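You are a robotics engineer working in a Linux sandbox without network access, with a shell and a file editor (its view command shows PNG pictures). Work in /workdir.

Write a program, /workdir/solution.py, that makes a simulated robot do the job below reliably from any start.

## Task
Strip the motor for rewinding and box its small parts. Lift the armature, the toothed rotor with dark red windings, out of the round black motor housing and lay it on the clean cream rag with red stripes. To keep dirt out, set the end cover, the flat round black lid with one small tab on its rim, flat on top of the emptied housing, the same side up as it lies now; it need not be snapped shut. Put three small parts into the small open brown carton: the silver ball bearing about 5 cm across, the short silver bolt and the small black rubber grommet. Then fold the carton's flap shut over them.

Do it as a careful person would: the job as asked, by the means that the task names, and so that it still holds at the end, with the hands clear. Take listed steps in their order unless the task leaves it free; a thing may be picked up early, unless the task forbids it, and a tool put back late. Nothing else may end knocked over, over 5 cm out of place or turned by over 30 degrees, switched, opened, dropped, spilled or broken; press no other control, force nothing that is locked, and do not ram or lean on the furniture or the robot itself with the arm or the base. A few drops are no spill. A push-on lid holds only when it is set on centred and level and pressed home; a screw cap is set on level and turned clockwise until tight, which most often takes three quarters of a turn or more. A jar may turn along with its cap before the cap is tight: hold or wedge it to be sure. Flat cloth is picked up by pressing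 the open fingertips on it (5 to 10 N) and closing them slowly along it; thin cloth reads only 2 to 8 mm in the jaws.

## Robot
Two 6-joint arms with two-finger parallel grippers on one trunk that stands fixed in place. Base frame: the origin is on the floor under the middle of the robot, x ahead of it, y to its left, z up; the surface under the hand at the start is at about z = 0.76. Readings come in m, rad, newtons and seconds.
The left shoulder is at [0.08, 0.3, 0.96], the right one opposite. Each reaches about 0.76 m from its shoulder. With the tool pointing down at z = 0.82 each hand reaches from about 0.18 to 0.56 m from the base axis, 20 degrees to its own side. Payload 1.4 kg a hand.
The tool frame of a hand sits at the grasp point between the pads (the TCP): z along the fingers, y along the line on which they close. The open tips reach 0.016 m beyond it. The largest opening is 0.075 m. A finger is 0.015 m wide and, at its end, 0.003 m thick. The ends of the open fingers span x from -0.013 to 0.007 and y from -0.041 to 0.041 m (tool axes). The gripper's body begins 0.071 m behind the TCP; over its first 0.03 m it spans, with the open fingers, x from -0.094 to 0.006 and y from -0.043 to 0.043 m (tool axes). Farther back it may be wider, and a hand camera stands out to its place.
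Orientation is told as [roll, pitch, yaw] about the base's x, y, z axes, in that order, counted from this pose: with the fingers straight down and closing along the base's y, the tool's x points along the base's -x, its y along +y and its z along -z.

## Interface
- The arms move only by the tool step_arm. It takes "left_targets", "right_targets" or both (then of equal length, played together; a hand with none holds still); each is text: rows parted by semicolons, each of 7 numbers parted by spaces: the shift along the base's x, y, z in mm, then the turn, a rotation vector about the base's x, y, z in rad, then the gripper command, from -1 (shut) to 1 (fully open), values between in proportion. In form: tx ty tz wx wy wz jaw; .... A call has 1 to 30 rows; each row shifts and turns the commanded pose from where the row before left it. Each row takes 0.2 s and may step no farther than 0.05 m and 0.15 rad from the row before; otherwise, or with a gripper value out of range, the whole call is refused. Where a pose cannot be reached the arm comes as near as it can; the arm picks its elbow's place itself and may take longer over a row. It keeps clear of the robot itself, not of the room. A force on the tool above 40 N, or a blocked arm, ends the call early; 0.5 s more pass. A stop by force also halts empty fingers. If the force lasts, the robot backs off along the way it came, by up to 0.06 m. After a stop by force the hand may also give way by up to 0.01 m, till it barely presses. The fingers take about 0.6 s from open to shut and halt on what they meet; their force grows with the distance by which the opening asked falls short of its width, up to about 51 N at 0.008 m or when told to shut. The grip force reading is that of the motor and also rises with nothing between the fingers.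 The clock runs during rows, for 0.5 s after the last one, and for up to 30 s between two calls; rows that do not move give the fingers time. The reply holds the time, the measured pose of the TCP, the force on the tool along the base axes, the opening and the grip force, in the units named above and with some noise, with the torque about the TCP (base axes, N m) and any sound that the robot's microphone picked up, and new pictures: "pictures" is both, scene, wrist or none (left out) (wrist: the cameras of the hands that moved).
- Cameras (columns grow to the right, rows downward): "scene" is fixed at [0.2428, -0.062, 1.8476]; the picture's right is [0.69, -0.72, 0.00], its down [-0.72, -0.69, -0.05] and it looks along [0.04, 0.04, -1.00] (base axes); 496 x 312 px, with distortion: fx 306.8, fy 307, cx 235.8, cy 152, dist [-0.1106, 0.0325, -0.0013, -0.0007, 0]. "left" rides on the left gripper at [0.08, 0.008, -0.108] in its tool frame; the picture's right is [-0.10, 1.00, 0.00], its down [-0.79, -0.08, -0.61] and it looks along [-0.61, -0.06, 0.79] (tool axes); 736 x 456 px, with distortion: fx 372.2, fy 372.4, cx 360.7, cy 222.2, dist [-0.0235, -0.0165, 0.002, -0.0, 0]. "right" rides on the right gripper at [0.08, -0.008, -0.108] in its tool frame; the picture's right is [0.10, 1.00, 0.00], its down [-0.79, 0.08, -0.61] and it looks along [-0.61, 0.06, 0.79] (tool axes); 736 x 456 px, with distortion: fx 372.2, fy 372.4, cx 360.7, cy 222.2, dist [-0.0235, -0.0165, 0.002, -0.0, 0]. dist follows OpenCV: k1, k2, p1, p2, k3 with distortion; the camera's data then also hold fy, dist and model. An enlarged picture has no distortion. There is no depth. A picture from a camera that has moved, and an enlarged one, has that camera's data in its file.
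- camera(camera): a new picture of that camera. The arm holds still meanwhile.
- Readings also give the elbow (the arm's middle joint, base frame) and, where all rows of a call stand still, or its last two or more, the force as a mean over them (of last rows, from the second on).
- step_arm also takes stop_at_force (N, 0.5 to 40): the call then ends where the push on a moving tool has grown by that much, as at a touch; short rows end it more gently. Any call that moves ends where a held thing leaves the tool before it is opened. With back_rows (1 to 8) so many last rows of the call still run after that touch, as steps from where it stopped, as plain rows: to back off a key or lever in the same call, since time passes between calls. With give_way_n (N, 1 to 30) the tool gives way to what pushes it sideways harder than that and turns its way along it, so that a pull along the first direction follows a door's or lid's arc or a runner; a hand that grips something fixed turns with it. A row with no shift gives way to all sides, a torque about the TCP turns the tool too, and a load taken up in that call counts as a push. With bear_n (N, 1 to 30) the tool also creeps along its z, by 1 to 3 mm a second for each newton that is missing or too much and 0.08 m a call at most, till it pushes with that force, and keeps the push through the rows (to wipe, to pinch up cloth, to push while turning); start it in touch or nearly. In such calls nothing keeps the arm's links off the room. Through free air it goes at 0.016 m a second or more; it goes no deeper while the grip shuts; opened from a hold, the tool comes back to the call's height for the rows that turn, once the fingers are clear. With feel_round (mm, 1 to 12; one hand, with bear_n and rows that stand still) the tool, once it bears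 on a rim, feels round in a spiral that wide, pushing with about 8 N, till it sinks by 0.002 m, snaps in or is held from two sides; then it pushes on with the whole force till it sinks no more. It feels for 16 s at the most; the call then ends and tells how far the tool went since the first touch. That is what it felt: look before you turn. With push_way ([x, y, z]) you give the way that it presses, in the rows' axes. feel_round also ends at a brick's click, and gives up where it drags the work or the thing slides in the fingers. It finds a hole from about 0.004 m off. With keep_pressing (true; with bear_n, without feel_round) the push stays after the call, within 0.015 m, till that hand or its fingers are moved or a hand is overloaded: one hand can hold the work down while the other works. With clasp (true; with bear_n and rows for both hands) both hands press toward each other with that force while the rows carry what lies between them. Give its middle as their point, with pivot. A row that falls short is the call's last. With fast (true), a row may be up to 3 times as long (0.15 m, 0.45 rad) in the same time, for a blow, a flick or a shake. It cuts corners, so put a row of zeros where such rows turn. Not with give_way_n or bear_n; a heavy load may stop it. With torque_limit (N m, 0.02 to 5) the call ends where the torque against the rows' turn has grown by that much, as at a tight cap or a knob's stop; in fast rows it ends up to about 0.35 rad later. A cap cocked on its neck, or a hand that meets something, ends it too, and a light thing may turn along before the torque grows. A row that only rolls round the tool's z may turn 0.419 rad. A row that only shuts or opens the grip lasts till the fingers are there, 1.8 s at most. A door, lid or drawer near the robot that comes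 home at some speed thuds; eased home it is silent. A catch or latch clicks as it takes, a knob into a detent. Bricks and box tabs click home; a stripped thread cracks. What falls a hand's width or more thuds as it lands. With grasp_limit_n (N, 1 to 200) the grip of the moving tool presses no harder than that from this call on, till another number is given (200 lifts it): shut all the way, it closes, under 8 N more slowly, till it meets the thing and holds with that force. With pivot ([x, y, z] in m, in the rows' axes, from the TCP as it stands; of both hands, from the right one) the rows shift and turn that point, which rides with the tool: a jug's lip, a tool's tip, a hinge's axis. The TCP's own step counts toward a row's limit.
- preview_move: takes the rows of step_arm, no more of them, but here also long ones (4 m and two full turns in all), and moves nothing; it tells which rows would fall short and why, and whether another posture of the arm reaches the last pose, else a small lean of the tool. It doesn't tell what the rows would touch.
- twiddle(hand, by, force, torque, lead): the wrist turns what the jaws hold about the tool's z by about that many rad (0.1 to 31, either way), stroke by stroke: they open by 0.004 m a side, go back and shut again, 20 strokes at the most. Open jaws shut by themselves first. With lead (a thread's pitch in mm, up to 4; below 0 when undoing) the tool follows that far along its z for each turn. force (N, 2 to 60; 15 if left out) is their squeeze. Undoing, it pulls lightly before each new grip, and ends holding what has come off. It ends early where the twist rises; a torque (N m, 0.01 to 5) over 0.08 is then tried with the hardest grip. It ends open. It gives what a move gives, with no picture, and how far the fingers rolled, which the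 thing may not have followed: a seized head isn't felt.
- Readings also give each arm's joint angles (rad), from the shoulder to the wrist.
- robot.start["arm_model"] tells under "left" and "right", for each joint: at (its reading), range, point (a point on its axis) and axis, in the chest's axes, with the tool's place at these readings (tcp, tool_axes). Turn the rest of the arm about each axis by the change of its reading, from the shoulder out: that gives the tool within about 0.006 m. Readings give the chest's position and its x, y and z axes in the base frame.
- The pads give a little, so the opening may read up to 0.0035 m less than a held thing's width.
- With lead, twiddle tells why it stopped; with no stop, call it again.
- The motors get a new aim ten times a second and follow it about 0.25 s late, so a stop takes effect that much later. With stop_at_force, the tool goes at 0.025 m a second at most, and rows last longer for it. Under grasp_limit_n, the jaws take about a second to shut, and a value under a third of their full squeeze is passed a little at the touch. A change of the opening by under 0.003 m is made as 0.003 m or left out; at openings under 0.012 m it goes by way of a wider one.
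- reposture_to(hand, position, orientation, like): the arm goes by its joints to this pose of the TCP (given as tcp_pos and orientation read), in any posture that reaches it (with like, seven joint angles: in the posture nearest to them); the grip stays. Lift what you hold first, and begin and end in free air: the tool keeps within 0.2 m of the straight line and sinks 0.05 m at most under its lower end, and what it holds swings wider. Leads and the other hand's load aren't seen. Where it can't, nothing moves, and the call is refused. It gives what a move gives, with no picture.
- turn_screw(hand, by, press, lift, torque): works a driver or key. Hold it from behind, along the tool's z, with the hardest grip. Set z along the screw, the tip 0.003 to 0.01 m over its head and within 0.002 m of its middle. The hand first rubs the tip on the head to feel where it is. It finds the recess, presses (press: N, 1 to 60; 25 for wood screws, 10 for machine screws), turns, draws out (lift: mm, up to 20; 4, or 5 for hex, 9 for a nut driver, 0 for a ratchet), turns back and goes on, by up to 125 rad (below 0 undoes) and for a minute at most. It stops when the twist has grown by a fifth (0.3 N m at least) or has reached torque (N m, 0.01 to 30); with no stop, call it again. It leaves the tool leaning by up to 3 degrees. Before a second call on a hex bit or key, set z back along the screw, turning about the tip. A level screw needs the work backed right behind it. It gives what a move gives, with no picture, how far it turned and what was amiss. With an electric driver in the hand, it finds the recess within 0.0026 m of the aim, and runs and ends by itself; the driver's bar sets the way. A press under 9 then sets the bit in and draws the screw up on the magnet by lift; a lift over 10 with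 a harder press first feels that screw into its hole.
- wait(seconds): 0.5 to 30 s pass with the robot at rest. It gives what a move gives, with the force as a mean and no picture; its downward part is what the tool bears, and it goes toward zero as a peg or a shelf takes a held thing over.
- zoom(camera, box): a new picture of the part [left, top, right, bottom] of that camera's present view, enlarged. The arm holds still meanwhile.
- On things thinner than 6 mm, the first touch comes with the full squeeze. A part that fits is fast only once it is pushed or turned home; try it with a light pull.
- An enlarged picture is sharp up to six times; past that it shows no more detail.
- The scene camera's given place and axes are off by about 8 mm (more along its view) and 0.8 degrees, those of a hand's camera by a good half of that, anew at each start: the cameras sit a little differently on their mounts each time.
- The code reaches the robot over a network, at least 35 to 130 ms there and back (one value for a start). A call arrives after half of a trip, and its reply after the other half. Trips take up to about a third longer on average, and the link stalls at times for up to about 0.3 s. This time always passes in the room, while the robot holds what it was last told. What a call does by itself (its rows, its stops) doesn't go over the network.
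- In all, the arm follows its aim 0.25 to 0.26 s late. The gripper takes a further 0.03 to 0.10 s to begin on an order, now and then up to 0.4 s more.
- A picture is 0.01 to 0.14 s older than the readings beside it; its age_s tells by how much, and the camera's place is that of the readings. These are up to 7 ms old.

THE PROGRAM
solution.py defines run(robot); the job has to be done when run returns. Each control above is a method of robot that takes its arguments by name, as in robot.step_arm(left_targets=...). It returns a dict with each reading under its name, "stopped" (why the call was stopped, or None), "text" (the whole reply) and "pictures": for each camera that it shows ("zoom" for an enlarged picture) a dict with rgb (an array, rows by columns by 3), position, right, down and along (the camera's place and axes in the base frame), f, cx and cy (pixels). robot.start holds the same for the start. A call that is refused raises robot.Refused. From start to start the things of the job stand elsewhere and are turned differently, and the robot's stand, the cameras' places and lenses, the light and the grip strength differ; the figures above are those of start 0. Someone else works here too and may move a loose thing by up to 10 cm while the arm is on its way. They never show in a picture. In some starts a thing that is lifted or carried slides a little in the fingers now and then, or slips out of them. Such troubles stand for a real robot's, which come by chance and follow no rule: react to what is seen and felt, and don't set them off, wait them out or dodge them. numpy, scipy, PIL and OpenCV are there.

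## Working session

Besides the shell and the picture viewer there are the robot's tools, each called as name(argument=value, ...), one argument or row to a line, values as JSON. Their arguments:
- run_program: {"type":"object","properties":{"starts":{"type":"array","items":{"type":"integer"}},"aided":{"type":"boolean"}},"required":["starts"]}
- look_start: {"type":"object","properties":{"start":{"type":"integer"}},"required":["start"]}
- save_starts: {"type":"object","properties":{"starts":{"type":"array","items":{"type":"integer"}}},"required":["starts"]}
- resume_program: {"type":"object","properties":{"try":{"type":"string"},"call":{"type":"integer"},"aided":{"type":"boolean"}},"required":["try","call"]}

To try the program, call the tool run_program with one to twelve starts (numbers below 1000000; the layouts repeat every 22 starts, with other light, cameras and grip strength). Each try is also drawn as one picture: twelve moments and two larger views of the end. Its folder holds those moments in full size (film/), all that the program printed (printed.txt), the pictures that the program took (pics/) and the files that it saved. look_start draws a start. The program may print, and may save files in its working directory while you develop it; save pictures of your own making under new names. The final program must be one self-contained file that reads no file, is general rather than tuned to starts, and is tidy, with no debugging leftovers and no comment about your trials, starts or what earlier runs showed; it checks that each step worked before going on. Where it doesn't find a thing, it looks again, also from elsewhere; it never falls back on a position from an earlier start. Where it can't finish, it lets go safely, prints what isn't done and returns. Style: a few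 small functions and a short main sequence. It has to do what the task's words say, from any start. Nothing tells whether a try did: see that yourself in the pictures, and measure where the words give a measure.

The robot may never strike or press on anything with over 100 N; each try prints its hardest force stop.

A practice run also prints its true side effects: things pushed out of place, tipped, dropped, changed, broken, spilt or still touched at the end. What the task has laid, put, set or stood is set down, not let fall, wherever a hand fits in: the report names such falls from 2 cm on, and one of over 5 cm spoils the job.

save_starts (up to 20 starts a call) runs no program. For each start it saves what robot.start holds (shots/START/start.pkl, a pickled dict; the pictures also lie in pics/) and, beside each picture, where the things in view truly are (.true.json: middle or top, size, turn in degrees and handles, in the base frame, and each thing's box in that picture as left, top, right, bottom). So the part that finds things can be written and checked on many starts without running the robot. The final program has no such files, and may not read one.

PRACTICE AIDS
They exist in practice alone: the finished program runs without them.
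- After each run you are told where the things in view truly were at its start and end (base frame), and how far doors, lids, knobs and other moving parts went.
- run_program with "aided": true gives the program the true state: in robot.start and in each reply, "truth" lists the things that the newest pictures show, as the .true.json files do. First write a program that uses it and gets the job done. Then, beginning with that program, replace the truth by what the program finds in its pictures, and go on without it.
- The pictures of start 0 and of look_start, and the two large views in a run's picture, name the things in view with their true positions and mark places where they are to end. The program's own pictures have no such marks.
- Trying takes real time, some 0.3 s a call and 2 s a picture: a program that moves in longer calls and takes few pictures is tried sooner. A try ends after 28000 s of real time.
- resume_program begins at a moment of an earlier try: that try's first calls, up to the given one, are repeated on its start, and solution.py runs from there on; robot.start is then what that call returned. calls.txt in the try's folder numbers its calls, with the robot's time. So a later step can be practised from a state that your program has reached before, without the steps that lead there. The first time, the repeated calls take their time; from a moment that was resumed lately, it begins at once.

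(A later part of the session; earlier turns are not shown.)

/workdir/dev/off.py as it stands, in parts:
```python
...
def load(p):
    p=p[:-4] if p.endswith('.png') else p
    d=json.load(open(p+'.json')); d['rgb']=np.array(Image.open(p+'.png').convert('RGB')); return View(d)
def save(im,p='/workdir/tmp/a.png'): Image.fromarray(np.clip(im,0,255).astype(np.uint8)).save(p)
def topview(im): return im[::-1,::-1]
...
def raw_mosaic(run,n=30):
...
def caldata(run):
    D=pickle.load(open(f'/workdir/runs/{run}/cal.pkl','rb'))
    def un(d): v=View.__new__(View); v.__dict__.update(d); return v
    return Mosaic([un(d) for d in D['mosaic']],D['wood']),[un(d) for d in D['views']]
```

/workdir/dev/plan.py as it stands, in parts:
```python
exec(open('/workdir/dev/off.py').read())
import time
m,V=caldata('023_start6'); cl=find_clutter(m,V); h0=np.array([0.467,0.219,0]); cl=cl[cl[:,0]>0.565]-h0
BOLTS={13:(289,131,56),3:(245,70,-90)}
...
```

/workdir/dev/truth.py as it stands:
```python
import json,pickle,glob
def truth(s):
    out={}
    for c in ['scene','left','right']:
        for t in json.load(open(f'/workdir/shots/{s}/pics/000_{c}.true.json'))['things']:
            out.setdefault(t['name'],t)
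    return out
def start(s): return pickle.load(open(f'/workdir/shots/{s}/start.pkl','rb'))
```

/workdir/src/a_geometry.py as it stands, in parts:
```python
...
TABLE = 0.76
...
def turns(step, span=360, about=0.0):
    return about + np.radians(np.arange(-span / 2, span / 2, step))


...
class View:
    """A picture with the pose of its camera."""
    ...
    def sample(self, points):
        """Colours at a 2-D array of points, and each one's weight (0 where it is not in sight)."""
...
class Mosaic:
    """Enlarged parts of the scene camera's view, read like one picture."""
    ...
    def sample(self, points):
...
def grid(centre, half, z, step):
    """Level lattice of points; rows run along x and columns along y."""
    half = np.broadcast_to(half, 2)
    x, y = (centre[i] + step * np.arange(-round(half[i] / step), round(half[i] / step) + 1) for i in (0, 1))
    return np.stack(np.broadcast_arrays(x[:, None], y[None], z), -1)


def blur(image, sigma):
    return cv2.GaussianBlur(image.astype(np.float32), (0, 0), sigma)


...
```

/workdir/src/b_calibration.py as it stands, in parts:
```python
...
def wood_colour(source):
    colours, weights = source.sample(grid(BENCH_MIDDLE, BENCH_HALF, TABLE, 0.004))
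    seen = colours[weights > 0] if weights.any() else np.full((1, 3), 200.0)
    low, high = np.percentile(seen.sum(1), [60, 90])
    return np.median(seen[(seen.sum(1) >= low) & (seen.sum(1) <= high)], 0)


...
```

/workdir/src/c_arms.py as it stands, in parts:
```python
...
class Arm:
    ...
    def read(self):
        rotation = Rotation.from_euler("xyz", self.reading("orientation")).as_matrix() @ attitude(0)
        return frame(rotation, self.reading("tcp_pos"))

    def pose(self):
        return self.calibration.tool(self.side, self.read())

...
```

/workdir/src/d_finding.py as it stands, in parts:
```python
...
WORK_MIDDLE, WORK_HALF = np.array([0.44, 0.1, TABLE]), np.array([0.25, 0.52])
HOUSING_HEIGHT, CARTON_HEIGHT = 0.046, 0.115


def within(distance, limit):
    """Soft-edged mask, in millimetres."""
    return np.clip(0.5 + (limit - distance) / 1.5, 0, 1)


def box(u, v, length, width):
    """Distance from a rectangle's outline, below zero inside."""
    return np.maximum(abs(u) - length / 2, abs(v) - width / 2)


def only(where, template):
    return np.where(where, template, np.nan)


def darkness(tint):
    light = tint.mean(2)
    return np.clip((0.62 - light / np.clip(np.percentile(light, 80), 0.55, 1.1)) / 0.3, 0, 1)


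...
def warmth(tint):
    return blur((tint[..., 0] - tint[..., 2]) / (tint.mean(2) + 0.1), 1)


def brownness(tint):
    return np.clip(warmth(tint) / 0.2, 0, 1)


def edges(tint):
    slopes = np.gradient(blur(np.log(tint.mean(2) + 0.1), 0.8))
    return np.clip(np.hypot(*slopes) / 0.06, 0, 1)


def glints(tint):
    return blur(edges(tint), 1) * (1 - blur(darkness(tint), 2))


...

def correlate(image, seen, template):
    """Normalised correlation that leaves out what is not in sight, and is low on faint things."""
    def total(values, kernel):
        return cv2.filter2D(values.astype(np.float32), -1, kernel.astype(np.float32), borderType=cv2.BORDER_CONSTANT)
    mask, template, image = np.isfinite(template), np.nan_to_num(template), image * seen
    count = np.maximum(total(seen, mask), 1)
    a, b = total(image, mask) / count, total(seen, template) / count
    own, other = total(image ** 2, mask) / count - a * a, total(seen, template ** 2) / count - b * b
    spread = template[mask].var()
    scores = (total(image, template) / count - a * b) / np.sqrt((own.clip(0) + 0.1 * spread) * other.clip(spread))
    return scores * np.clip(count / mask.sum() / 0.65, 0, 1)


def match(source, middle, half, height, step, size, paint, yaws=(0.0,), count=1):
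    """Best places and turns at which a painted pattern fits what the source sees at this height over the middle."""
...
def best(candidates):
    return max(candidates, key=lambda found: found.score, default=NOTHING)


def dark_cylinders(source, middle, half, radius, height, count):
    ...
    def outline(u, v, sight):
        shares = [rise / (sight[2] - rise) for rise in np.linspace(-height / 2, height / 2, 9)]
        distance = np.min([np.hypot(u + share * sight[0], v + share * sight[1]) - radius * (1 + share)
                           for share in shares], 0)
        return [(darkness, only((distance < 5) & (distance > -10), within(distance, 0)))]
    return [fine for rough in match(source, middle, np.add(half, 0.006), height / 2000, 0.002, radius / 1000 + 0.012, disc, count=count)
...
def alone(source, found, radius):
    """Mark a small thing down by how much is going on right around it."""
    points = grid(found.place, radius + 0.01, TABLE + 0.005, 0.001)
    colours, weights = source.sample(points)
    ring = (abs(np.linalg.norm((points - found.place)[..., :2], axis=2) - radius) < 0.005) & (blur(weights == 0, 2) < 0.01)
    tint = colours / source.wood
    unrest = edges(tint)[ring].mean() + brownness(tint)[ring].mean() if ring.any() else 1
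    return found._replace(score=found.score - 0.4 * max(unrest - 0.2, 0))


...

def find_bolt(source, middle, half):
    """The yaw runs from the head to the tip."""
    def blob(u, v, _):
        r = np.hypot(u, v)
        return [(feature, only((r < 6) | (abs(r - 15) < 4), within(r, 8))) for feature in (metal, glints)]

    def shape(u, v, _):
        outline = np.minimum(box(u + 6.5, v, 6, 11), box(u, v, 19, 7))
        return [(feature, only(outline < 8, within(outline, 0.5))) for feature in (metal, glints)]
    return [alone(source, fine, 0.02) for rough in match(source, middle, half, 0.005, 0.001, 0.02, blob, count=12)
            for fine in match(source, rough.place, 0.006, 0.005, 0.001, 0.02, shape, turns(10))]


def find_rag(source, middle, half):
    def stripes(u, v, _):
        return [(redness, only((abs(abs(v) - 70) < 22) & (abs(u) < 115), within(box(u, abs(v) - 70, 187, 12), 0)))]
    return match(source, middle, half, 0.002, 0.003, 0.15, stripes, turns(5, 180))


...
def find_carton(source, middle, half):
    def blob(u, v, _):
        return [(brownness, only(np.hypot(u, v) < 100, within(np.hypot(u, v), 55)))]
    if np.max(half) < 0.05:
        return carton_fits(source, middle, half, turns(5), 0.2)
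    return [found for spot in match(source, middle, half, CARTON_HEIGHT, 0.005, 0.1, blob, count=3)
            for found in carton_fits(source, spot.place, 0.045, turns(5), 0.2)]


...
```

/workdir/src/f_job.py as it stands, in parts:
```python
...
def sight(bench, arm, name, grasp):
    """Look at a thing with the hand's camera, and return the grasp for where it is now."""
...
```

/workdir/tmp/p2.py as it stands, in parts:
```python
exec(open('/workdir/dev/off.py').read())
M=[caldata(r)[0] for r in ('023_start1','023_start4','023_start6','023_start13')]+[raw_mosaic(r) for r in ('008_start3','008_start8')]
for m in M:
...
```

View /workdir/runs/024_start1/film.png

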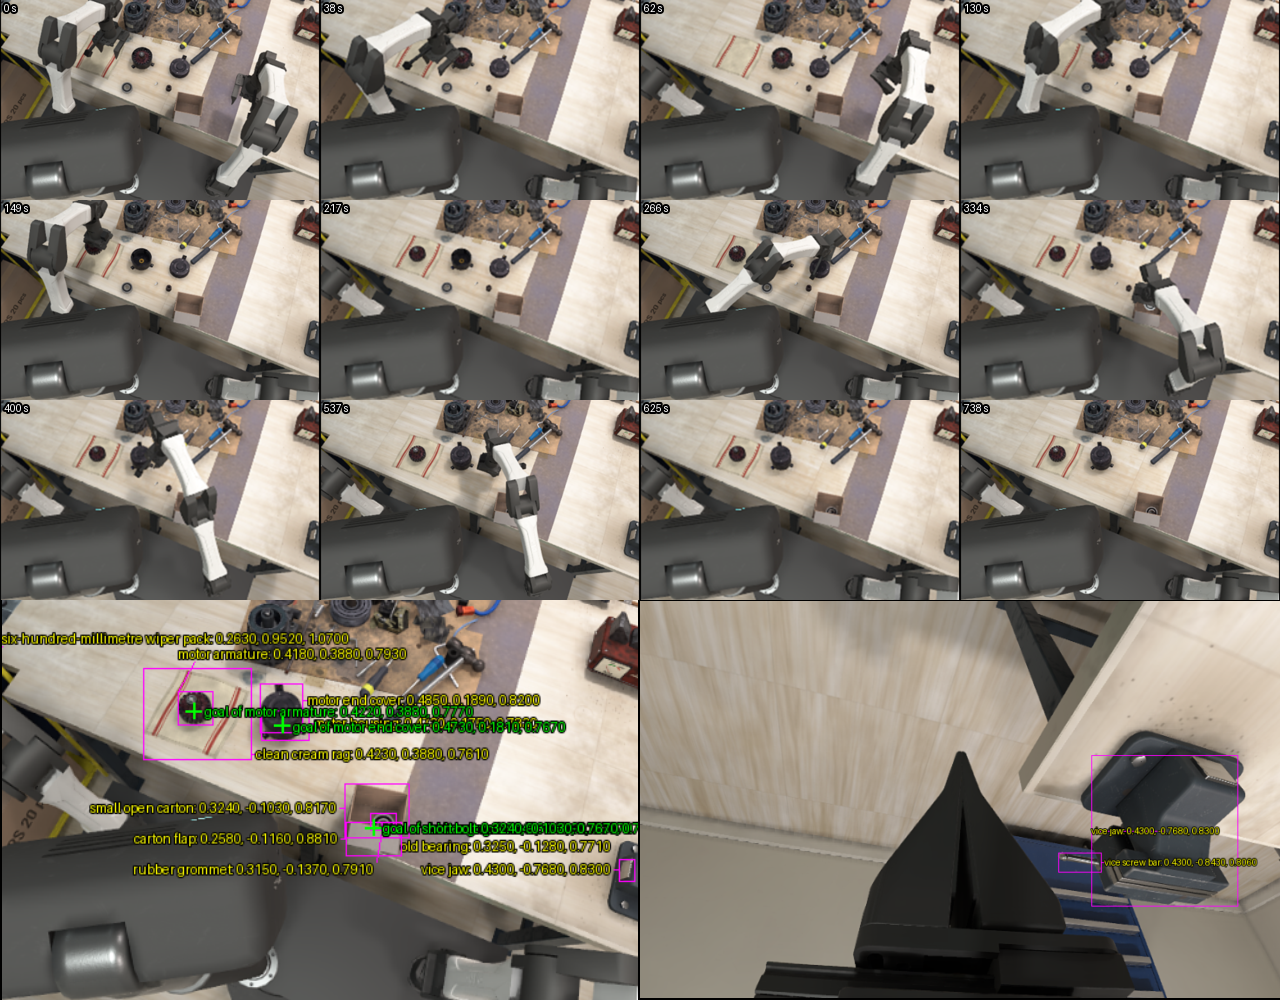

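```bash
cd /workdir && cat > dev/rec.py <<'EOF'
exec(open('/workdir/dev/off.py').read())
_IDX={}
def index(run):
    if run not in _IDX:
        p=f'/workdir/runs/{run}/index.pkl'
        try: _IDX[run]=pickle.load(open(p,'rb'))
        except FileNotFoundError:
            _IDX[run]={int(np.array(Image.open(f).convert('RGB')).sum()):f for f in glob.glob(f'/workdir/runs/{run}/pics/*.png')}
            pickle.dump(_IDX[run],open(p,'wb'))
    return _IDX[run]
def source_of(run,d):
    vs=[]
    for x in d['views']:
        v=View.__new__(View); v.file=index(run)[x['sum']]; v.rgb=np.array(Image.open(v.file).convert('RGB'))
        v.pose,v.lens,v.dist,v.free=x['pose'],x['lens'],x['dist'],cv2.imdecode(x['free'],0); v.wood=d['wood']; vs.append(v)
    return Mosaic(vs,d['wood']) if d['mosaic'] else vs[0]
def records(run,name=None,scene=None):
    R=pickle.load(open(f'/workdir/runs/{run}/records.pkl','rb'))
    return [dict(r,run=run) for r in R if (name is None or r['name']==name) and (scene is None or r['source']['mosaic']==scene)]
def src_of(r): return source_of(r['run'],r['source'])
def patch(s,place,half=0.03,z=0.005,step=0.00025):
    c,w=s.sample(grid(place,half,TABLE+z,step)); return topview(np.clip(c/s.wood*190,0,255)*(0.4+0.6*(w>0))[...,None])
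def tiles(ims,cols,p='/workdir/tmp/a.png'):
    ims=list(ims)
    while len(ims)%cols: ims.append(ims[0]*0)
    save(np.vstack([np.hstack(ims[i:i+cols]) for i in range(0,len(ims),cols)]),p)
EOF
cat > tmp/t1.py <<'EOF'
exec(open('/workdir/dev/rec.py').read())
ims=[]
for run in ('024_start0','024_start1'):
    R=records(run,'bolt',False)
    for r in R[:9]: 
        s=src_of(r); ims.append(patch(s,r['middle'])); print(s.file,r['truth'].get('bolt',{}).get('centre'),r['truth'].get('bolt',{}).get('yaw'),r['truth'].get('bolt',{}).get('size'),s.pose[:3,3]-r['middle'])
    r=records(run,'bolt',True)[1]; ims.append(patch(src_of(r),r['middle']))
tiles(ims,6)
EOF
python3 tmp/t1.py
```

```text
/workdir/runs/024_start0/pics/209_right.png [0.324, 0.165, 0.764] -77.0 [0.018, 0.011, 0.009] [ 0.   -0.16  0.16]
/workdir/runs/024_start0/pics/230_right.png [0.324, 0.165, 0.764] -77.0 [0.018, 0.011, 0.009] [ 0.   -0.16  0.16]
/workdir/runs/024_start0/pics/251_right.png [0.324, 0.165, 0.764] -77.0 [0.018, 0.011, 0.009] [ 0.   -0.14  0.19]
/workdir/runs/024_start0/pics/273_right.png [0.324, 0.165, 0.764] -77.0 [0.018, 0.011, 0.009] [ 0.03 -0.16  0.16]
/workdir/runs/024_start0/pics/276_right.png [0.324, 0.165, 0.764] -77.0 [0.018, 0.011, 0.009] [ 0.03 -0.13  0.12]
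/workdir/runs/024_start0/pics/297_right.png [0.324, 0.165, 0.764] -77.0 [0.018, 0.011, 0.009] [-0.   -0.14  0.19]
/workdir/runs/024_start0/pics/301_right.png [0.324, 0.165, 0.764] -77.0 [0.018, 0.011, 0.009] [ 0.01 -0.11  0.14]
/workdir/runs/024_start0/pics/322_right.png [0.324, 0.165, 0.764] -77.0 [0.018, 0.011, 0.009] [ 0.   -0.16  0.16]
/workdir/runs/024_start0/pics/343_right.png [0.324, 0.165, 0.764] -77.0 [0.018, 0.011, 0.009] [ 0.   -0.14  0.19]
/workdir/runs/024_start1/pics/303_right.png [0.394, 0.071, 0.764] 155.0 [0.018, 0.011, 0.009] [-0.09  0.02  0.21]
/workdir/runs/024_start1/pics/306_right.png [0.394, 0.071, 0.764] 155.0 [0.018, 0.011, 0.009] [-0.07  0.02  0.15]
/workdir/runs/024_start1/pics/330_right.png [0.394, 0.071, 0.764] 155.0 [0.018, 0.011, 0.009] [-0.09  0.02  0.21]
/workdir/runs/024_start1/pics/333_right.png [0.394, 0.071, 0.764] 155.0 [0.018, 0.011, 0.009] [-0.07  0.02  0.16]
/workdir/runs/024_start1/pics/356_right.png [0.394, 0.071, 0.764] 155.0 [0.018, 0.011, 0.009] [-0.12  0.04  0.19]
/workdir/runs/024_start1/pics/359_right.png [0.394, 0.071, 0.764] 155.0 [0.018, 0.011, 0.009] [-0.1   0.03  0.14]
```

View /workdir/tmp/a.png

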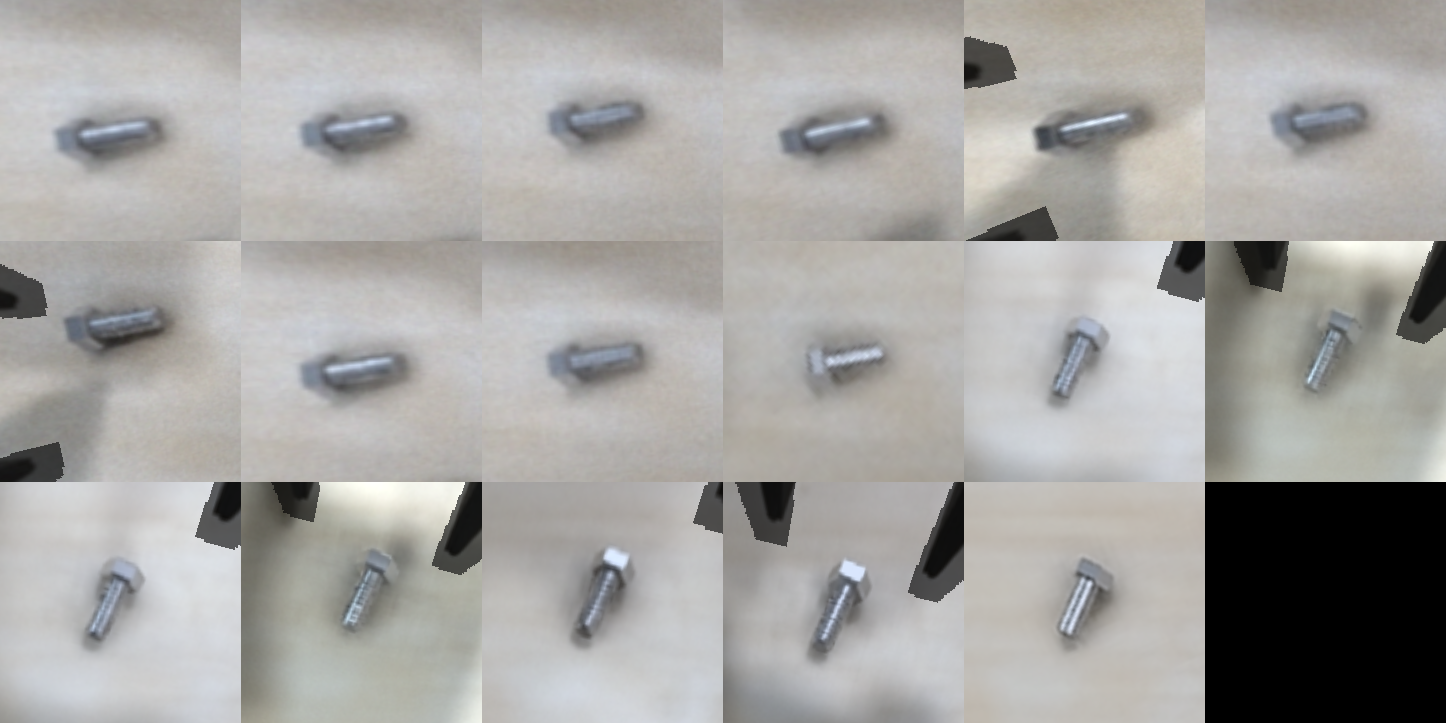

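```bash
cd /workdir && cat > tmp/t2.py <<'EOF'
exec(open('/workdir/dev/rec.py').read())
def backdrop(image, size):
    "median"
    low=np.percentile(image,50)
    return (cv2.medianBlur(np.clip((image-low)*200+128,0,255).astype(np.uint8),size).astype(np.float32)-128)/200+low
def feats(tint,size):
    light=np.log(tint.mean(2)+0.1); w=warmth(tint)
    a=abs(light-backdrop(light,size))/0.25; b=(backdrop(3*w,size)/3-w)/0.1
    return np.clip(a,0,1),np.clip(b,0,1),edges(tint)
ims=[]
S=[]
for run in ('024_start0','024_start1'):
    R=records(run,'bolt',False)
    for r in [R[i] for i in ((0,4,6) if run[-1]=='0' else (0,1,5))]+[records(run,'bolt',True)[1]]: S.append((src_of(r),r['middle']))
for run,p in (('023_start13',(289,131)),('023_start4',None),('023_start6',None)):
    m,V=caldata(run); f=best(find_bolt(m,WORK_MIDDLE,WORK_HALF)); print(f); S.append((m,f.place))
for run in ('008_start3','008_start8'):
    m=raw_mosaic(run); f=best(find_bolt(m,WORK_MIDDLE,WORK_HALF)); print(f); S.append((m,f.place))
rows=[[],[],[],[]]
for s,p in S:
    c,w=s.sample(grid(p,0.026,TABLE+0.005,0.0005)); t=c/s.wood
    rows[0].append(topview(np.clip(t*190,0,255)))
    for k,f in enumerate(feats(t,45)): rows[k+1].append(topview(np.dstack([f*255]*3)))
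tiles(sum(rows,[]),len(S))
EOF
python3 tmp/t2.py
```

```text
Found(score=np.float32(0.60743254), place=array([0.28, 0.13, 0.76]), yaw=np.float64(-2.6179938779914944))
Found(score=0.6788816135859759, place=array([0.38, 0.19, 0.76]), yaw=np.float64(-0.5235987755982988))
Found(score=np.float32(0.6292747), place=array([0.43, 0.13, 0.76]), yaw=np.float64(0.0))
Found(score=0.606343814881984, place=array([0.25, 0.07, 0.76]), yaw=np.float64(-1.2217304763960306))
Found(score=np.float32(0.6203695), place=array([0.31, 0.09, 0.76]), yaw=np.float64(-0.8726646259971648))
```

View /workdir/tmp/a.png

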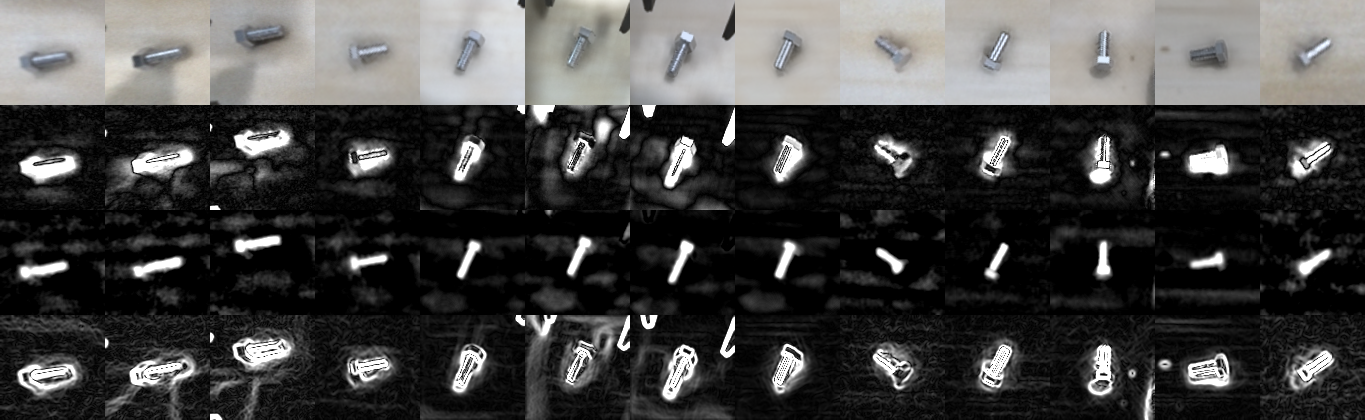

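```bash
cd /workdir && python3 - <<'EOF'
import re
p='src/d_finding.py'; s=open(p).read()
a=s.index('def glints(tint):'); b=s.index('def correlate(')
s=s[:a]+'''def steel(tint):
    """Colder in colour than what lies around, and not black."""
    shade = np.clip(128 + 400 * warmth(tint), 0, 255).astype(np.uint8)
    return np.clip((cv2.medianBlur(shade, 35).astype(np.float32) - shade - 6) / 26, 0, 1) * within(15, 100 * tint.mean(2))


def silhouette(u, v, sight, sections):
    """Distance from the outline of a solid; its level sections are given as rise: distance(u, v)."""
    shares = {rise: rise / (sight[2] - rise) for rise in sections}
    return np.min([sections[rise]((u + share * sight[0]) / (1 + share), (v + share * sight[1]) / (1 + share))
                   for rise, share in shares.items()], 0)


'''+s[b:]
s=s.replace('''        shares = [rise / (sight[2] - rise) for rise in np.linspace(-height / 2, height / 2, 9)]
        distance = np.min([np.hypot(u + share * sight[0], v + share * sight[1]) - radius * (1 + share)
                           for share in shares], 0)
''','''        rises = np.linspace(-height / 2, height / 2, 9)
        distance = silhouette(u, v, sight, dict.fromkeys(rises, lambda u, v: np.hypot(u, v) - radius))
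''')
a=s.index('def find_bolt('); b=s.index('def find_rag(')
s=s[:a]+'''def find_bolt(source, middle, half):
    """The yaw runs from the head to the tip."""
    def blob(u, v, _):
        r = np.hypot(u, v)
        return [(steel, only((r < 5) | (abs(r - 16) < 3), within(r, 8)))]

    def section(head, shank):
        return lambda u, v: np.minimum(box(u + 6.8, v, 4.4, head), box(u - 2, v, 14, shank))

    def shape(u, v, sight):
        outline = silhouette(u, v, sight, {-3: section(6, 2), -2: section(9, 6), 0: section(11, 6),
                                           2: section(9, 2), 4: section(5, -9)})
        return [(steel, only(outline < 6, within(outline, 0)))]
    return [alone(source, fine, 0.024) for rough in match(source, middle, half, 0.005, 0.001, 0.02, blob, count=12)
            for fine in match(source, rough.place, 0.006, 0.005, 0.0006, 0.021, shape, turns(7.5))]


'''+s[b:]
open(p,'w').write(s)
EOF
cat > tmp/t3.py <<'EOF'
exec(open('/workdir/dev/rec.py').read())
import time
def d(F,o=0): return ['%.2f (%.0f,%.0f) %d'%(x.score,*(x.place-o)[:2]*1000,np.degrees(x.yaw)) for x in sorted(F,key=lambda x:-x.score)[:3]]
for run in ('024_start0','024_start1'):
    for r in records(run,'bolt',False)[:9]+records(run,'bolt',True)[:3]:
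        t=time.time(); print(r['source']['mosaic'],d(find_bolt(src_of(r),r['middle'],r['half'])),r['truth'].get('bolt',{}).get('yaw'),'%.1f'%(time.time()-t))
for run in ('023_start1','023_start13','023_start4','023_start6'):
    m,V=caldata(run); F=find_bolt(m,WORK_MIDDLE,WORK_HALF); print(run,d(F))
    for v in V:
        v.wood=wood_colour(v); G=find_bolt(v,WORK_MIDDLE,WORK_HALF)
        if G and best(G).score>0.4: print('      ',v.side,d(G))
for run in ('008_start3','008_start6','008_start8'):
    m=raw_mosaic(run); print(run,d(find_bolt(m,WORK_MIDDLE,WORK_HALF)))
EOF
python3 tmp/t3.py
```

```text
False ['0.80 (307,165) -75'] -77.0 0.5
False ['0.77 (309,164) -75'] -77.0 0.3
False ['0.75 (312,163) -82'] -77.0 0.3
False ['0.75 (307,164) -75'] -77.0 0.3
False ['0.66 (305,166) -75'] -77.0 0.3
False ['0.77 (311,163) -75'] -77.0 0.3
False ['0.73 (321,166) -75', '-0.06 (303,161) 82'] -77.0 0.5
False ['0.77 (309,164) -75'] -77.0 0.3
False ['0.76 (312,163) -75'] -77.0 0.3
True ['0.55 (416,167) -172', '0.44 (369,-80) 52', '0.38 (552,223) -165'] -77.0 4.0
True ['0.74 (312,161) -75'] -77.0 0.3
True ['0.75 (312,161) -75'] -77.0 0.3
False ['0.75 (386,70) 157'] 155.0 0.3
False ['0.66 (387,70) 150'] 155.0 0.3
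False ['0.75 (386,70) 157'] 155.0 0.3
False ['0.70 (387,69) 150'] 155.0 0.3
False ['0.75 (389,68) 157'] 155.0 0.3
False ['0.73 (389,68) 157'] 155.0 0.3
True ['0.79 (387,69) 157', '0.54 (472,122) -14', '0.38 (300,-68) -59'] 155.0 4.4
True ['0.79 (386,69) 157'] 155.0 0.4
True ['0.79 (386,69) 157'] 155.0 0.4
023_start1 ['0.78 (387,69) 157', '0.52 (472,122) -14', '0.45 (240,35) -180']
       left ['0.64 (533,315) 67', '0.50 (424,208) 67', '0.38 (473,41) 29']
       left ['0.72 (254,281) -119', '0.59 (426,208) 82', '0.57 (233,19) -29']
       left ['0.69 (257,128) -105', '0.59 (251,53) -150', '0.57 (208,-145) 22']
       left ['0.62 (471,123) -14', '0.45 (347,-134) -67', '0.37 (454,-171) -52']
       left ['0.48 (692,79) 14', '0.46 (672,57) -22', '0.35 (629,154) 75']
       left ['0.81 (255,-13) -97', '0.48 (675,55) -14', '0.31 (327,-157) -75']
       left ['0.59 (473,123) -22', '0.50 (564,281) 37', '0.49 (673,55) -22']
       left ['0.54 (566,284) 37', '0.46 (672,56) -22', '0.41 (665,251) -7']
       left ['0.79 (388,69) 150', '0.52 (425,210) 82', '0.42 (568,-59) -127']
       right ['0.53 (571,-28) 7', '0.46 (555,-50) 52', '0.33 (308,-324) 0']
       right ['0.53 (631,-83) 67', '0.53 (564,-20) 67', '0.51 (644,-58) -37']
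       right ['0.75 (385,71) 157', '0.52 (469,121) -165', '0.49 (556,12) 59']
       right ['0.87 (388,71) 165', '0.73 (675,62) -22', '0.73 (428,203) 59']
       right ['0.58 (470,119) -172', '0.49 (565,277) 52', '0.46 (467,11) 90']
       right ['0.71 (426,202) 82', '0.60 (670,61) -22', '0.52 (577,-37) -7']
       right ['0.50 (576,-42) -22', '0.46 (552,-49) 67', '0.35 (491,-30) 90']
       right ['0.56 (570,-38) -7', '0.55 (570,-6) 14', '0.53 (556,-59) -59']
       right ['0.67 (426,204) 82', '0.53 (578,-23) 52', '0.45 (516,-14) 59']
023_start13 ['0.64 (424,169) 0', '0.61 (402,74) -82', '0.53 (602,-101) -180']
       left ['0.56 (470,315) 22', '0.56 (450,63) -45', '0.54 (376,254) 67']
       left ['0.69 (210,120) -75', '0.64 (471,249) -52', '0.61 (378,250) -119']
       left ['0.65 (208,122) -90', '0.45 (202,-127) -142', '0.40 (600,-97) -180']
       left ['0.53 (422,169) -22', '0.40 (399,80) -59', '0.31 (608,-150) -45']
       left ['0.45 (632,-276) -59', '0.40 (682,-129) 45', '0.39 (620,103) -22']
       left ['0.77 (281,127) 59', '0.64 (642,123) 22', '0.50 (516,329) 14']
       left ['0.60 (423,169) -7', '0.43 (578,380) -112', '0.36 (557,229) 67']
       left ['0.49 (519,60) 135', '0.42 (566,370) -112', '0.41 (553,225) -165']
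       left ['0.71 (281,126) 59', '0.61 (400,80) -82', '0.54 (375,253) -127']
       right ['0.61 (511,25) 52', '0.45 (567,164) 90', '0.30 (320,-114) -75']
       right ['0.67 (279,131) 45', '0.39 (646,518) 67', '0.38 (271,-34) 142']
       right ['0.78 (378,254) 75', '0.68 (282,132) 52', '0.66 (434,-275) 7']
       right ['0.50 (595,-100) -180', '0.46 (420,167) -165', '0.45 (449,50) 67']
       right ['0.66 (379,251) 82', '0.58 (559,-31) 22', '0.58 (269,-282) -97']
       right ['0.64 (212,-359) -90', '0.47 (521,-12) 90', '0.34 (597,-99) -180']
       right ['0.49 (307,-390) -119', '0.29 (449,-277) 0', '0.29 (601,-102) -180']
       right ['0.49 (556,-26) 45', '0.46 (378,59) 165', '0.29 (434,305) 59']
023_start4 ['0.66 (310,-241) -59', '0.52 (252,-203) -52', '0.50 (306,-367) -142']
       left ['0.76 (379,193) -22', '0.60 (481,254) 67', '0.44 (527,119) 45']
       left ['0.72 (379,193) -22', '0.71 (618,366) -75', '0.65 (314,150) -67']
       left ['0.59 (211,-133) -37', '0.53 (355,-141) -82', '0.52 (317,98) -112']
       left ['0.68 (279,-124) -180', '0.42 (485,254) 0', '0.31 (681,276) 7']
       left ['0.54 (631,-1) -22', '0.42 (371,-413) 75', '0.33 (669,174) 97']
       left ['0.65 (213,-42) 45', '0.59 (589,359) 67', '0.58 (528,126) -97']
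       left ['0.81 (380,194) -29', '0.54 (483,253) 75', '0.51 (594,357) 59']
       left ['0.63 (529,172) -14', '0.54 (623,331) 37', '0.52 (615,364) -67']
       left ['0.75 (380,194) -22', '0.45 (529,120) 45', '0.43 (401,-225) -75']
       right ['0.52 (623,-14) -165', '0.24 (483,-103) -37', '0.12 (309,-274) -7']
       right ['0.51 (581,290) 59', '0.51 (301,-220) 172', '0.51 (685,-2) -29']
       right ['0.70 (481,255) 82', '0.52 (527,170) -7', '0.46 (592,19) -135']
       right ['0.65 (484,250) 52', '0.60 (457,-266) -7', '0.47 (528,173) 52']
       right ['0.85 (379,197) -37', '0.71 (482,253) 75', '0.54 (528,168) 0']
       right ['0.75 (483,249) 75', '0.73 (380,194) -37', '0.42 (633,16) 29']
       right ['0.58 (571,10) 172', '0.45 (663,-5) -37', '0.45 (199,-359) 97']
       right ['0.54 (613,-1) 45', '0.40 (317,-387) -105', '0.25 (441,-203) -112']
       right ['0.78 (482,251) 75', '0.75 (380,196) -45', '0.51 (638,55) 45']
023_start6 ['0.47 (680,348) 37', '0.46 (656,-148) 97', '0.35 (598,221) -165']
       left ['0.72 (432,131) 0', '0.59 (419,249) 67', '0.54 (677,118) 14']
       left ['0.73 (433,129) 0', '0.72 (558,348) -90', '0.61 (422,250) 75']
       left ['0.60 (251,-19) -67', '0.60 (248,123) 119', '0.55 (246,-117) -135']
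       left ['0.69 (434,130) 0', '0.66 (465,165) -14', '0.50 (418,253) 119']
       left ['0.54 (683,117) -157', '0.52 (664,97) -22', '0.32 (654,-154) -45']
       left ['0.73 (249,-8) 90', '0.66 (434,132) 0', '0.50 (471,39) -14']
       left ['0.67 (427,98) 14', '0.64 (472,50) 82', '0.63 (462,163) -172']
       left ['0.50 (562,323) 45', '0.49 (664,96) -22', '0.38 (610,167) 90']
       left ['0.78 (434,131) 0', '0.54 (419,249) 59', '0.47 (544,-6) -90']
       right ['0.60 (557,20) 45', '0.50 (465,165) 82', '0.45 (607,155) 82']
       right ['0.71 (247,-137) -97', '0.59 (247,-58) -82', '0.53 (209,-130) -105']
       right ['0.73 (239,-51) 75', '0.60 (597,-5) 142', '0.55 (467,169) 52']
       right ['0.64 (438,6) -75', '0.64 (507,-76) 52', '0.53 (464,162) -180']
       right ['0.77 (421,241) 75', '0.45 (642,53) 45', '0.44 (305,93) -150']
       right ['0.67 (383,-264) 90', '0.60 (562,-19) -7', '0.59 (583,-26) -90']
       right ['0.66 (420,243) 75', '0.42 (465,159) 37', '0.41 (672,148) 150']
008_start3 ['0.77 (253,70) 97', '0.57 (432,125) -14', '0.33 (561,182) -165']
008_start6 ['0.46 (681,-132) 97', '0.43 (621,372) -90', '0.34 (617,239) -165']
008_start8 ['0.75 (315,93) -59', '0.41 (565,233) -165', '0.38 (568,72) 150']
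```

```bash
cd /workdir && python3 - <<'EOF'
p='src/d_finding.py'; s=open(p).read()
s=s.replace('''def steel(tint):''','''def glints(tint):
    return blur(edges(tint), 1) * (1 - blur(darkness(tint), 2))


def steel(tint):''')
s=s.replace('''        return [(steel, only((r < 5) | (abs(r - 16) < 3), within(r, 8)))]
''','''        return [(feature, only((r < 6) | (abs(r - 15) < 4), within(r, 8))) for feature in (steel, glints)]
''')
s=s.replace('''        return [(steel, only(outline < 6, within(outline, 0)))]
''','''        return [(steel, only(outline < 6, within(outline, 0))), (glints, only((outline < 0) | (outline > 4), within(outline, 2)))]
''')
s=s.replace('''    unrest = edges(tint)[ring].mean() + brownness(tint)[ring].mean() if ring.any() else 1
''','''    unrest = (edges(tint) + brownness(tint) + darkness(tint))[ring].mean() if ring.any() else 1
''')
open(p,'w').write(s)
EOF
sed -i 's/>0.4: print/>0.55: print/' tmp/t3.py; python3 tmp/t3.py
```

```text
False [] -77.0 1.1
False [] -77.0 1.1
False [] -77.0 1.1
False [] -77.0 1.1
False ['0.61 (305,166) -75'] -77.0 0.6
False [] -77.0 1.1
False ['-0.07 (297,169) 150'] -77.0 1.7
False [] -77.0 1.1
False [] -77.0 1.1
True ['0.76 (312,160) -75', '0.40 (361,-82) 172', '0.29 (664,77) -14'] -77.0 7.9
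True ['0.77 (312,160) -75'] -77.0 0.6
True ['0.77 (312,160) -75'] -77.0 0.7
False ['0.79 (386,70) 150'] 155.0 0.6
False ['0.53 (387,70) 150'] 155.0 0.6
False ['0.79 (385,71) 157'] 155.0 0.6
False ['0.60 (387,69) 150'] 155.0 0.6
False ['0.77 (388,68) 157'] 155.0 1.1
False ['0.75 (388,68) 157'] 155.0 0.6
True ['0.80 (386,69) 157', '0.43 (691,77) -157', '0.38 (567,278) -22'] 155.0 8.0
True ['0.79 (386,69) 157'] 155.0 0.6
True ['0.79 (386,69) 157'] 155.0 0.6
023_start1 ['0.79 (387,69) 157', '0.30 (668,58) -22', '0.24 (663,-66) 157']
       left ['0.83 (387,68) 150', '0.43 (676,53) -14', '0.33 (348,-126) 29']
       left ['0.78 (388,69) 150', '0.39 (689,81) 22', '0.32 (260,-57) 90']
       right ['0.75 (385,71) 157', '0.36 (566,277) 165', '0.27 (560,315) -67']
       right ['0.80 (387,70) 165', '0.66 (675,62) -22', '0.43 (235,-15) 45']
023_start13 ['0.74 (281,128) 52', '0.46 (641,121) -157', '0.31 (603,-102) -172']
       left ['0.79 (279,125) 52', '0.56 (202,28) -157', '0.39 (210,120) -75']
       left ['0.74 (281,127) 59', '0.56 (641,123) -150', '0.33 (681,-87) 157']
       left ['0.66 (281,127) 59', '0.34 (498,-92) -172', '0.29 (640,122) -142']
       right ['0.67 (278,131) 45', '0.31 (569,-14) 142', '0.22 (319,229) 14']
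       right ['0.72 (281,131) 52', '0.55 (433,-274) 22', '0.45 (377,254) 75']
023_start4 ['0.81 (379,194) -29', '0.41 (310,-240) -59', '0.34 (309,-363) 67']
       left ['0.73 (379,193) -29', '0.38 (614,368) -67', '0.28 (289,446) 112']
       left ['0.73 (379,194) -29', '0.47 (245,25) -29', '0.29 (448,-92) 7']
       left ['0.71 (379,196) -22', '0.50 (611,371) 119', '0.47 (213,-41) 59']
       left ['0.74 (380,194) -29', '0.39 (623,322) -14', '0.32 (594,360) 67']
       left ['0.73 (379,194) -22', '0.38 (621,327) -29', '0.31 (402,-226) -67']
       right ['0.80 (379,196) -29', '0.35 (600,363) 52', '0.25 (502,129) 67']
       right ['0.71 (380,193) -37', '0.45 (610,358) 75', '0.43 (483,249) 75']
       right ['0.71 (379,195) -37', '0.28 (482,251) 59', '0.20 (311,-117) -59']
023_start6 ['0.71 (433,131) 0', '0.47 (683,116) -157', '0.37 (656,-148) 105']
       left ['0.68 (432,130) 0', '0.47 (667,94) 150', '0.47 (683,119) -142']
       left ['0.67 (434,133) -7', '0.54 (249,-8) 90', '0.40 (666,96) -22']
       left ['0.66 (432,130) 0', '0.46 (684,116) -157', '0.37 (562,315) -14']
       left ['0.62 (433,132) -7', '0.46 (680,120) -135', '0.38 (664,94) 172']
       right ['0.57 (338,227) -142', '0.48 (433,134) -14', '0.34 (555,357) 112']
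       right ['0.59 (434,131) -14', '0.36 (661,101) -14', '0.31 (375,230) -14']
       right ['0.56 (386,-272) -22', '0.27 (475,-146) -90', '0.27 (576,-21) 172']
008_start3 ['0.73 (252,69) 97', '0.45 (651,81) -157', '0.27 (627,62) -22']
008_start6 ['0.72 (451,145) 0', '0.37 (682,-132) 105', '0.34 (582,338) -22']
008_start8 ['0.74 (315,93) -52', '0.45 (650,129) -157', '0.28 (677,89) 157']
```

```bash
cd /workdir && python3 - <<'EOF'
p='src/d_finding.py'; s=open(p).read()
s=s.replace('''        return [(steel, only(outline < 6, within(outline, 0))), (glints, only((outline < 0) | (outline > 4), within(outline, 2)))]
    return [alone(source, fine, 0.024) for rough in match(source, middle, half, 0.005, 0.001, 0.02, blob, count=12)
            for fine in match(source, rough.place, 0.006, 0.005, 0.0006, 0.021, shape, turns(7.5))]
''','''        return [(steel, only(outline < 6, within(outline, 0)))]
    if np.max(half) < NEAR:
        return match(source, middle, half, 0.005, 0.0006, 0.021, shape, turns(7.5))
    return [alone(source, fine._replace(score=min(fine.score, rough.score + 0.1)), 0.024)
            for rough in match(source, middle, half, 0.005, 0.001, 0.02, blob, count=10)
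            for fine in find_bolt(source, rough.place, 0.01)]
''')
s=s.replace("HOUSING_HEIGHT, CARTON_HEIGHT = 0.046, 0.115","HOUSING_HEIGHT, CARTON_HEIGHT = 0.046, 0.115\nNEAR = 0.05  # a search narrower than this follows a thing that is known to be there")
s=s.replace("if np.max(half) < 0.05:","if np.max(half) < NEAR:")
open(p,'w').write(s)
EOF
python3 tmp/t3.py
```

```text
False ['0.82 (307,165) -75'] -77.0 0.3
False ['0.80 (309,164) -75'] -77.0 0.3
False ['0.80 (312,163) -82'] -77.0 0.3
False ['0.80 (308,164) -75'] -77.0 0.3
False ['0.81 (305,166) -75'] -77.0 0.3
False ['0.81 (311,163) -75'] -77.0 0.3
False ['0.81 (321,166) -82'] -77.0 0.3
False ['0.81 (309,164) -75'] -77.0 0.3
False ['0.81 (312,163) -82'] -77.0 0.3
True ['0.73 (312,161) -75', '0.43 (368,-80) 52', '0.42 (611,102) -14'] -77.0 3.5
True ['0.78 (312,161) -75'] -77.0 0.3
True ['0.79 (312,161) -75'] -77.0 0.3
False ['0.75 (386,70) 157'] 155.0 0.3
False ['0.81 (387,70) 150'] 155.0 0.3
False ['0.76 (386,70) 157'] 155.0 0.3
False ['0.82 (387,69) 150'] 155.0 0.3
False ['0.75 (389,68) 157'] 155.0 0.3
False ['0.78 (389,68) 157'] 155.0 0.3
True ['0.77 (386,69) 157', '0.43 (667,59) -22', '0.43 (691,77) -157'] 155.0 3.6
True ['0.83 (386,69) 157'] 155.0 0.3
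True ['0.83 (386,69) 157'] 155.0 0.3
023_start1 ['0.77 (387,69) 157', '0.44 (668,59) -14', '0.30 (300,-68) -52']
       left ['0.58 (257,24) -127', '0.58 (233,20) -29', '0.38 (426,209) 75']
       left ['0.78 (388,68) 150', '0.49 (676,54) -14', '0.44 (347,-135) -67']
       left ['0.75 (388,69) 150', '0.50 (690,80) 22', '0.38 (673,53) -180']
       right ['0.75 (385,71) 157', '0.47 (559,311) -75', '0.46 (565,283) 59']
       right ['0.79 (388,71) 165', '0.73 (675,62) -22', '0.58 (235,-16) 59']
       right ['0.56 (334,191) 67', '0.50 (669,59) -22', '0.50 (565,277) 52']
       right ['0.58 (670,61) -22', '0.49 (426,202) 82', '0.33 (577,-37) -7']
023_start13 ['0.70 (281,129) 52', '0.39 (602,-101) -180', '0.38 (614,105) -14']
       left ['0.57 (450,64) -45', '0.56 (470,315) 22', '0.39 (638,122) 22']
       left ['0.73 (278,124) 52', '0.64 (202,28) -172', '0.54 (210,120) -75']
       left ['0.57 (208,122) -90', '0.44 (201,0) 52', '0.38 (449,-281) -75']
       left ['0.72 (281,127) 59', '0.59 (642,123) 22', '0.42 (516,330) 22']
       left ['0.63 (281,126) 59', '0.37 (517,326) -22', '0.37 (641,122) 14']
       right ['0.57 (210,-280) -105', '0.47 (511,25) 52', '0.36 (567,164) 90']
       right ['0.67 (279,131) 45', '0.53 (572,-16) 142', '0.32 (558,230) 75']
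       right ['0.68 (282,132) 52', '0.66 (434,-275) 7', '0.62 (378,254) 75']
       right ['0.58 (269,-282) -97', '0.54 (283,129) 52', '0.29 (611,-138) 97']
023_start4 ['0.75 (379,194) -29', '0.45 (625,331) 37', '0.40 (306,-367) -142']
       left ['0.74 (379,193) -22', '0.53 (613,366) -67', '0.33 (289,447) 112']
       left ['0.72 (379,193) -22', '0.56 (245,24) 142', '0.42 (313,33) -75']
       left ['0.59 (210,-133) -37', '0.53 (355,-141) -82', '0.45 (232,146) -165']
       left ['0.67 (380,195) -22', '0.55 (610,370) 119', '0.49 (589,359) 67']
       left ['0.72 (380,194) -29', '0.49 (622,328) 37', '0.45 (594,357) 59']
       left ['0.75 (380,194) -22', '0.43 (621,331) 0', '0.43 (401,-225) -75']
       right ['0.60 (457,-266) -7', '0.44 (194,60) 112', '0.38 (383,309) 82']
       right ['0.72 (379,197) -37', '0.56 (600,360) 52', '0.43 (482,253) 75']
       right ['0.71 (380,194) -37', '0.55 (483,249) 75', '0.39 (610,360) 37']
       right ['0.67 (380,196) -45', '0.41 (482,251) 75', '0.36 (311,-77) -97']
023_start6 ['0.68 (433,131) 0', '0.50 (683,116) -157', '0.39 (659,98) -22']
       left ['0.59 (432,131) 0', '0.53 (677,118) 14', '0.38 (662,93) -22']
       left ['0.59 (249,31) -127', '0.57 (221,27) -29', '0.54 (434,129) 0']
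       left ['0.61 (189,-128) 142', '0.53 (246,-117) -135', '0.42 (464,27) -97']
       left ['0.69 (434,130) 0', '0.55 (668,95) -22', '0.42 (465,165) -14']
       left ['0.65 (434,132) 0', '0.54 (249,-8) 90', '0.49 (666,96) -22']
       left ['0.61 (433,130) 0', '0.49 (561,320) 45', '0.43 (684,116) -157']
       left ['0.70 (434,131) 0', '0.53 (682,119) 22', '0.50 (664,94) 172']
       right ['0.63 (506,-77) 59', '0.56 (434,131) -7', '0.39 (561,312) -165']
       right ['0.69 (379,-271) -157', '0.38 (583,-26) -90', '0.33 (562,-19) -7']
008_start3 ['0.68 (253,70) 97', '0.44 (651,81) -157', '0.41 (627,63) -14']
008_start6 ['0.67 (451,145) 0', '0.40 (680,116) -22', '0.37 (681,-132) 97']
008_start8 ['0.75 (315,93) -59', '0.48 (649,128) -157', '0.37 (565,233) -165']
```

```bash
cd /workdir && cat > tmp/t4.py <<'EOF'
exec(open('/workdir/dev/rec.py').read())
ims=[]
for run in ('024_start0','024_start1'):
    for r in records(run,'cover',False):
        s=src_of(r); ims.append(patch(s,r['middle'],0.09,0.029,0.0005)); print(s.file,r['found'],s.pose[:3,3]-r['middle'])
        D=dark_cylinders(s,r['middle'],r['half'],47,29,4); print('  ',[(round(d.score,2),(d.place-r['middle'])*1000) for d in D])
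        ims.append(cv2.resize(s.rgb[:,140:596],(361,361)))
tiles(ims,4)
EOF
python3 tmp/t4.py
```

```text
/workdir/runs/024_start0/pics/123_left.png [(0.657950024974017, array([0.45, 0.04, 0.76]), np.float64(-0.026179938779914945))] [-0.15  0.01  0.18]
   [(0.65, array([-1.7 ,  1.94,  0.  ]))]
/workdir/runs/024_start1/pics/132_left.png [] [-0.19  0.01  0.13]
   [(0.55, array([-7.52,  3.74,  0.  ]))]
/workdir/runs/024_start1/pics/156_left.png [] [-0.19  0.01  0.13]
   [(0.54, array([-7.11,  3.22,  0.  ]))]
/workdir/runs/024_start1/pics/180_left.png [] [-0.19  0.01  0.13]
   [(0.54, array([-7.2 ,  3.25,  0.  ]))]
/workdir/runs/024_start1/pics/204_left.png [(0.504075292566934, array([ 0.5 , -0.  ,  0.76]), np.float64(0.0))] [-0.19  0.01  0.13]
   [(0.55, array([-8.06,  1.29,  0.  ]))]
```

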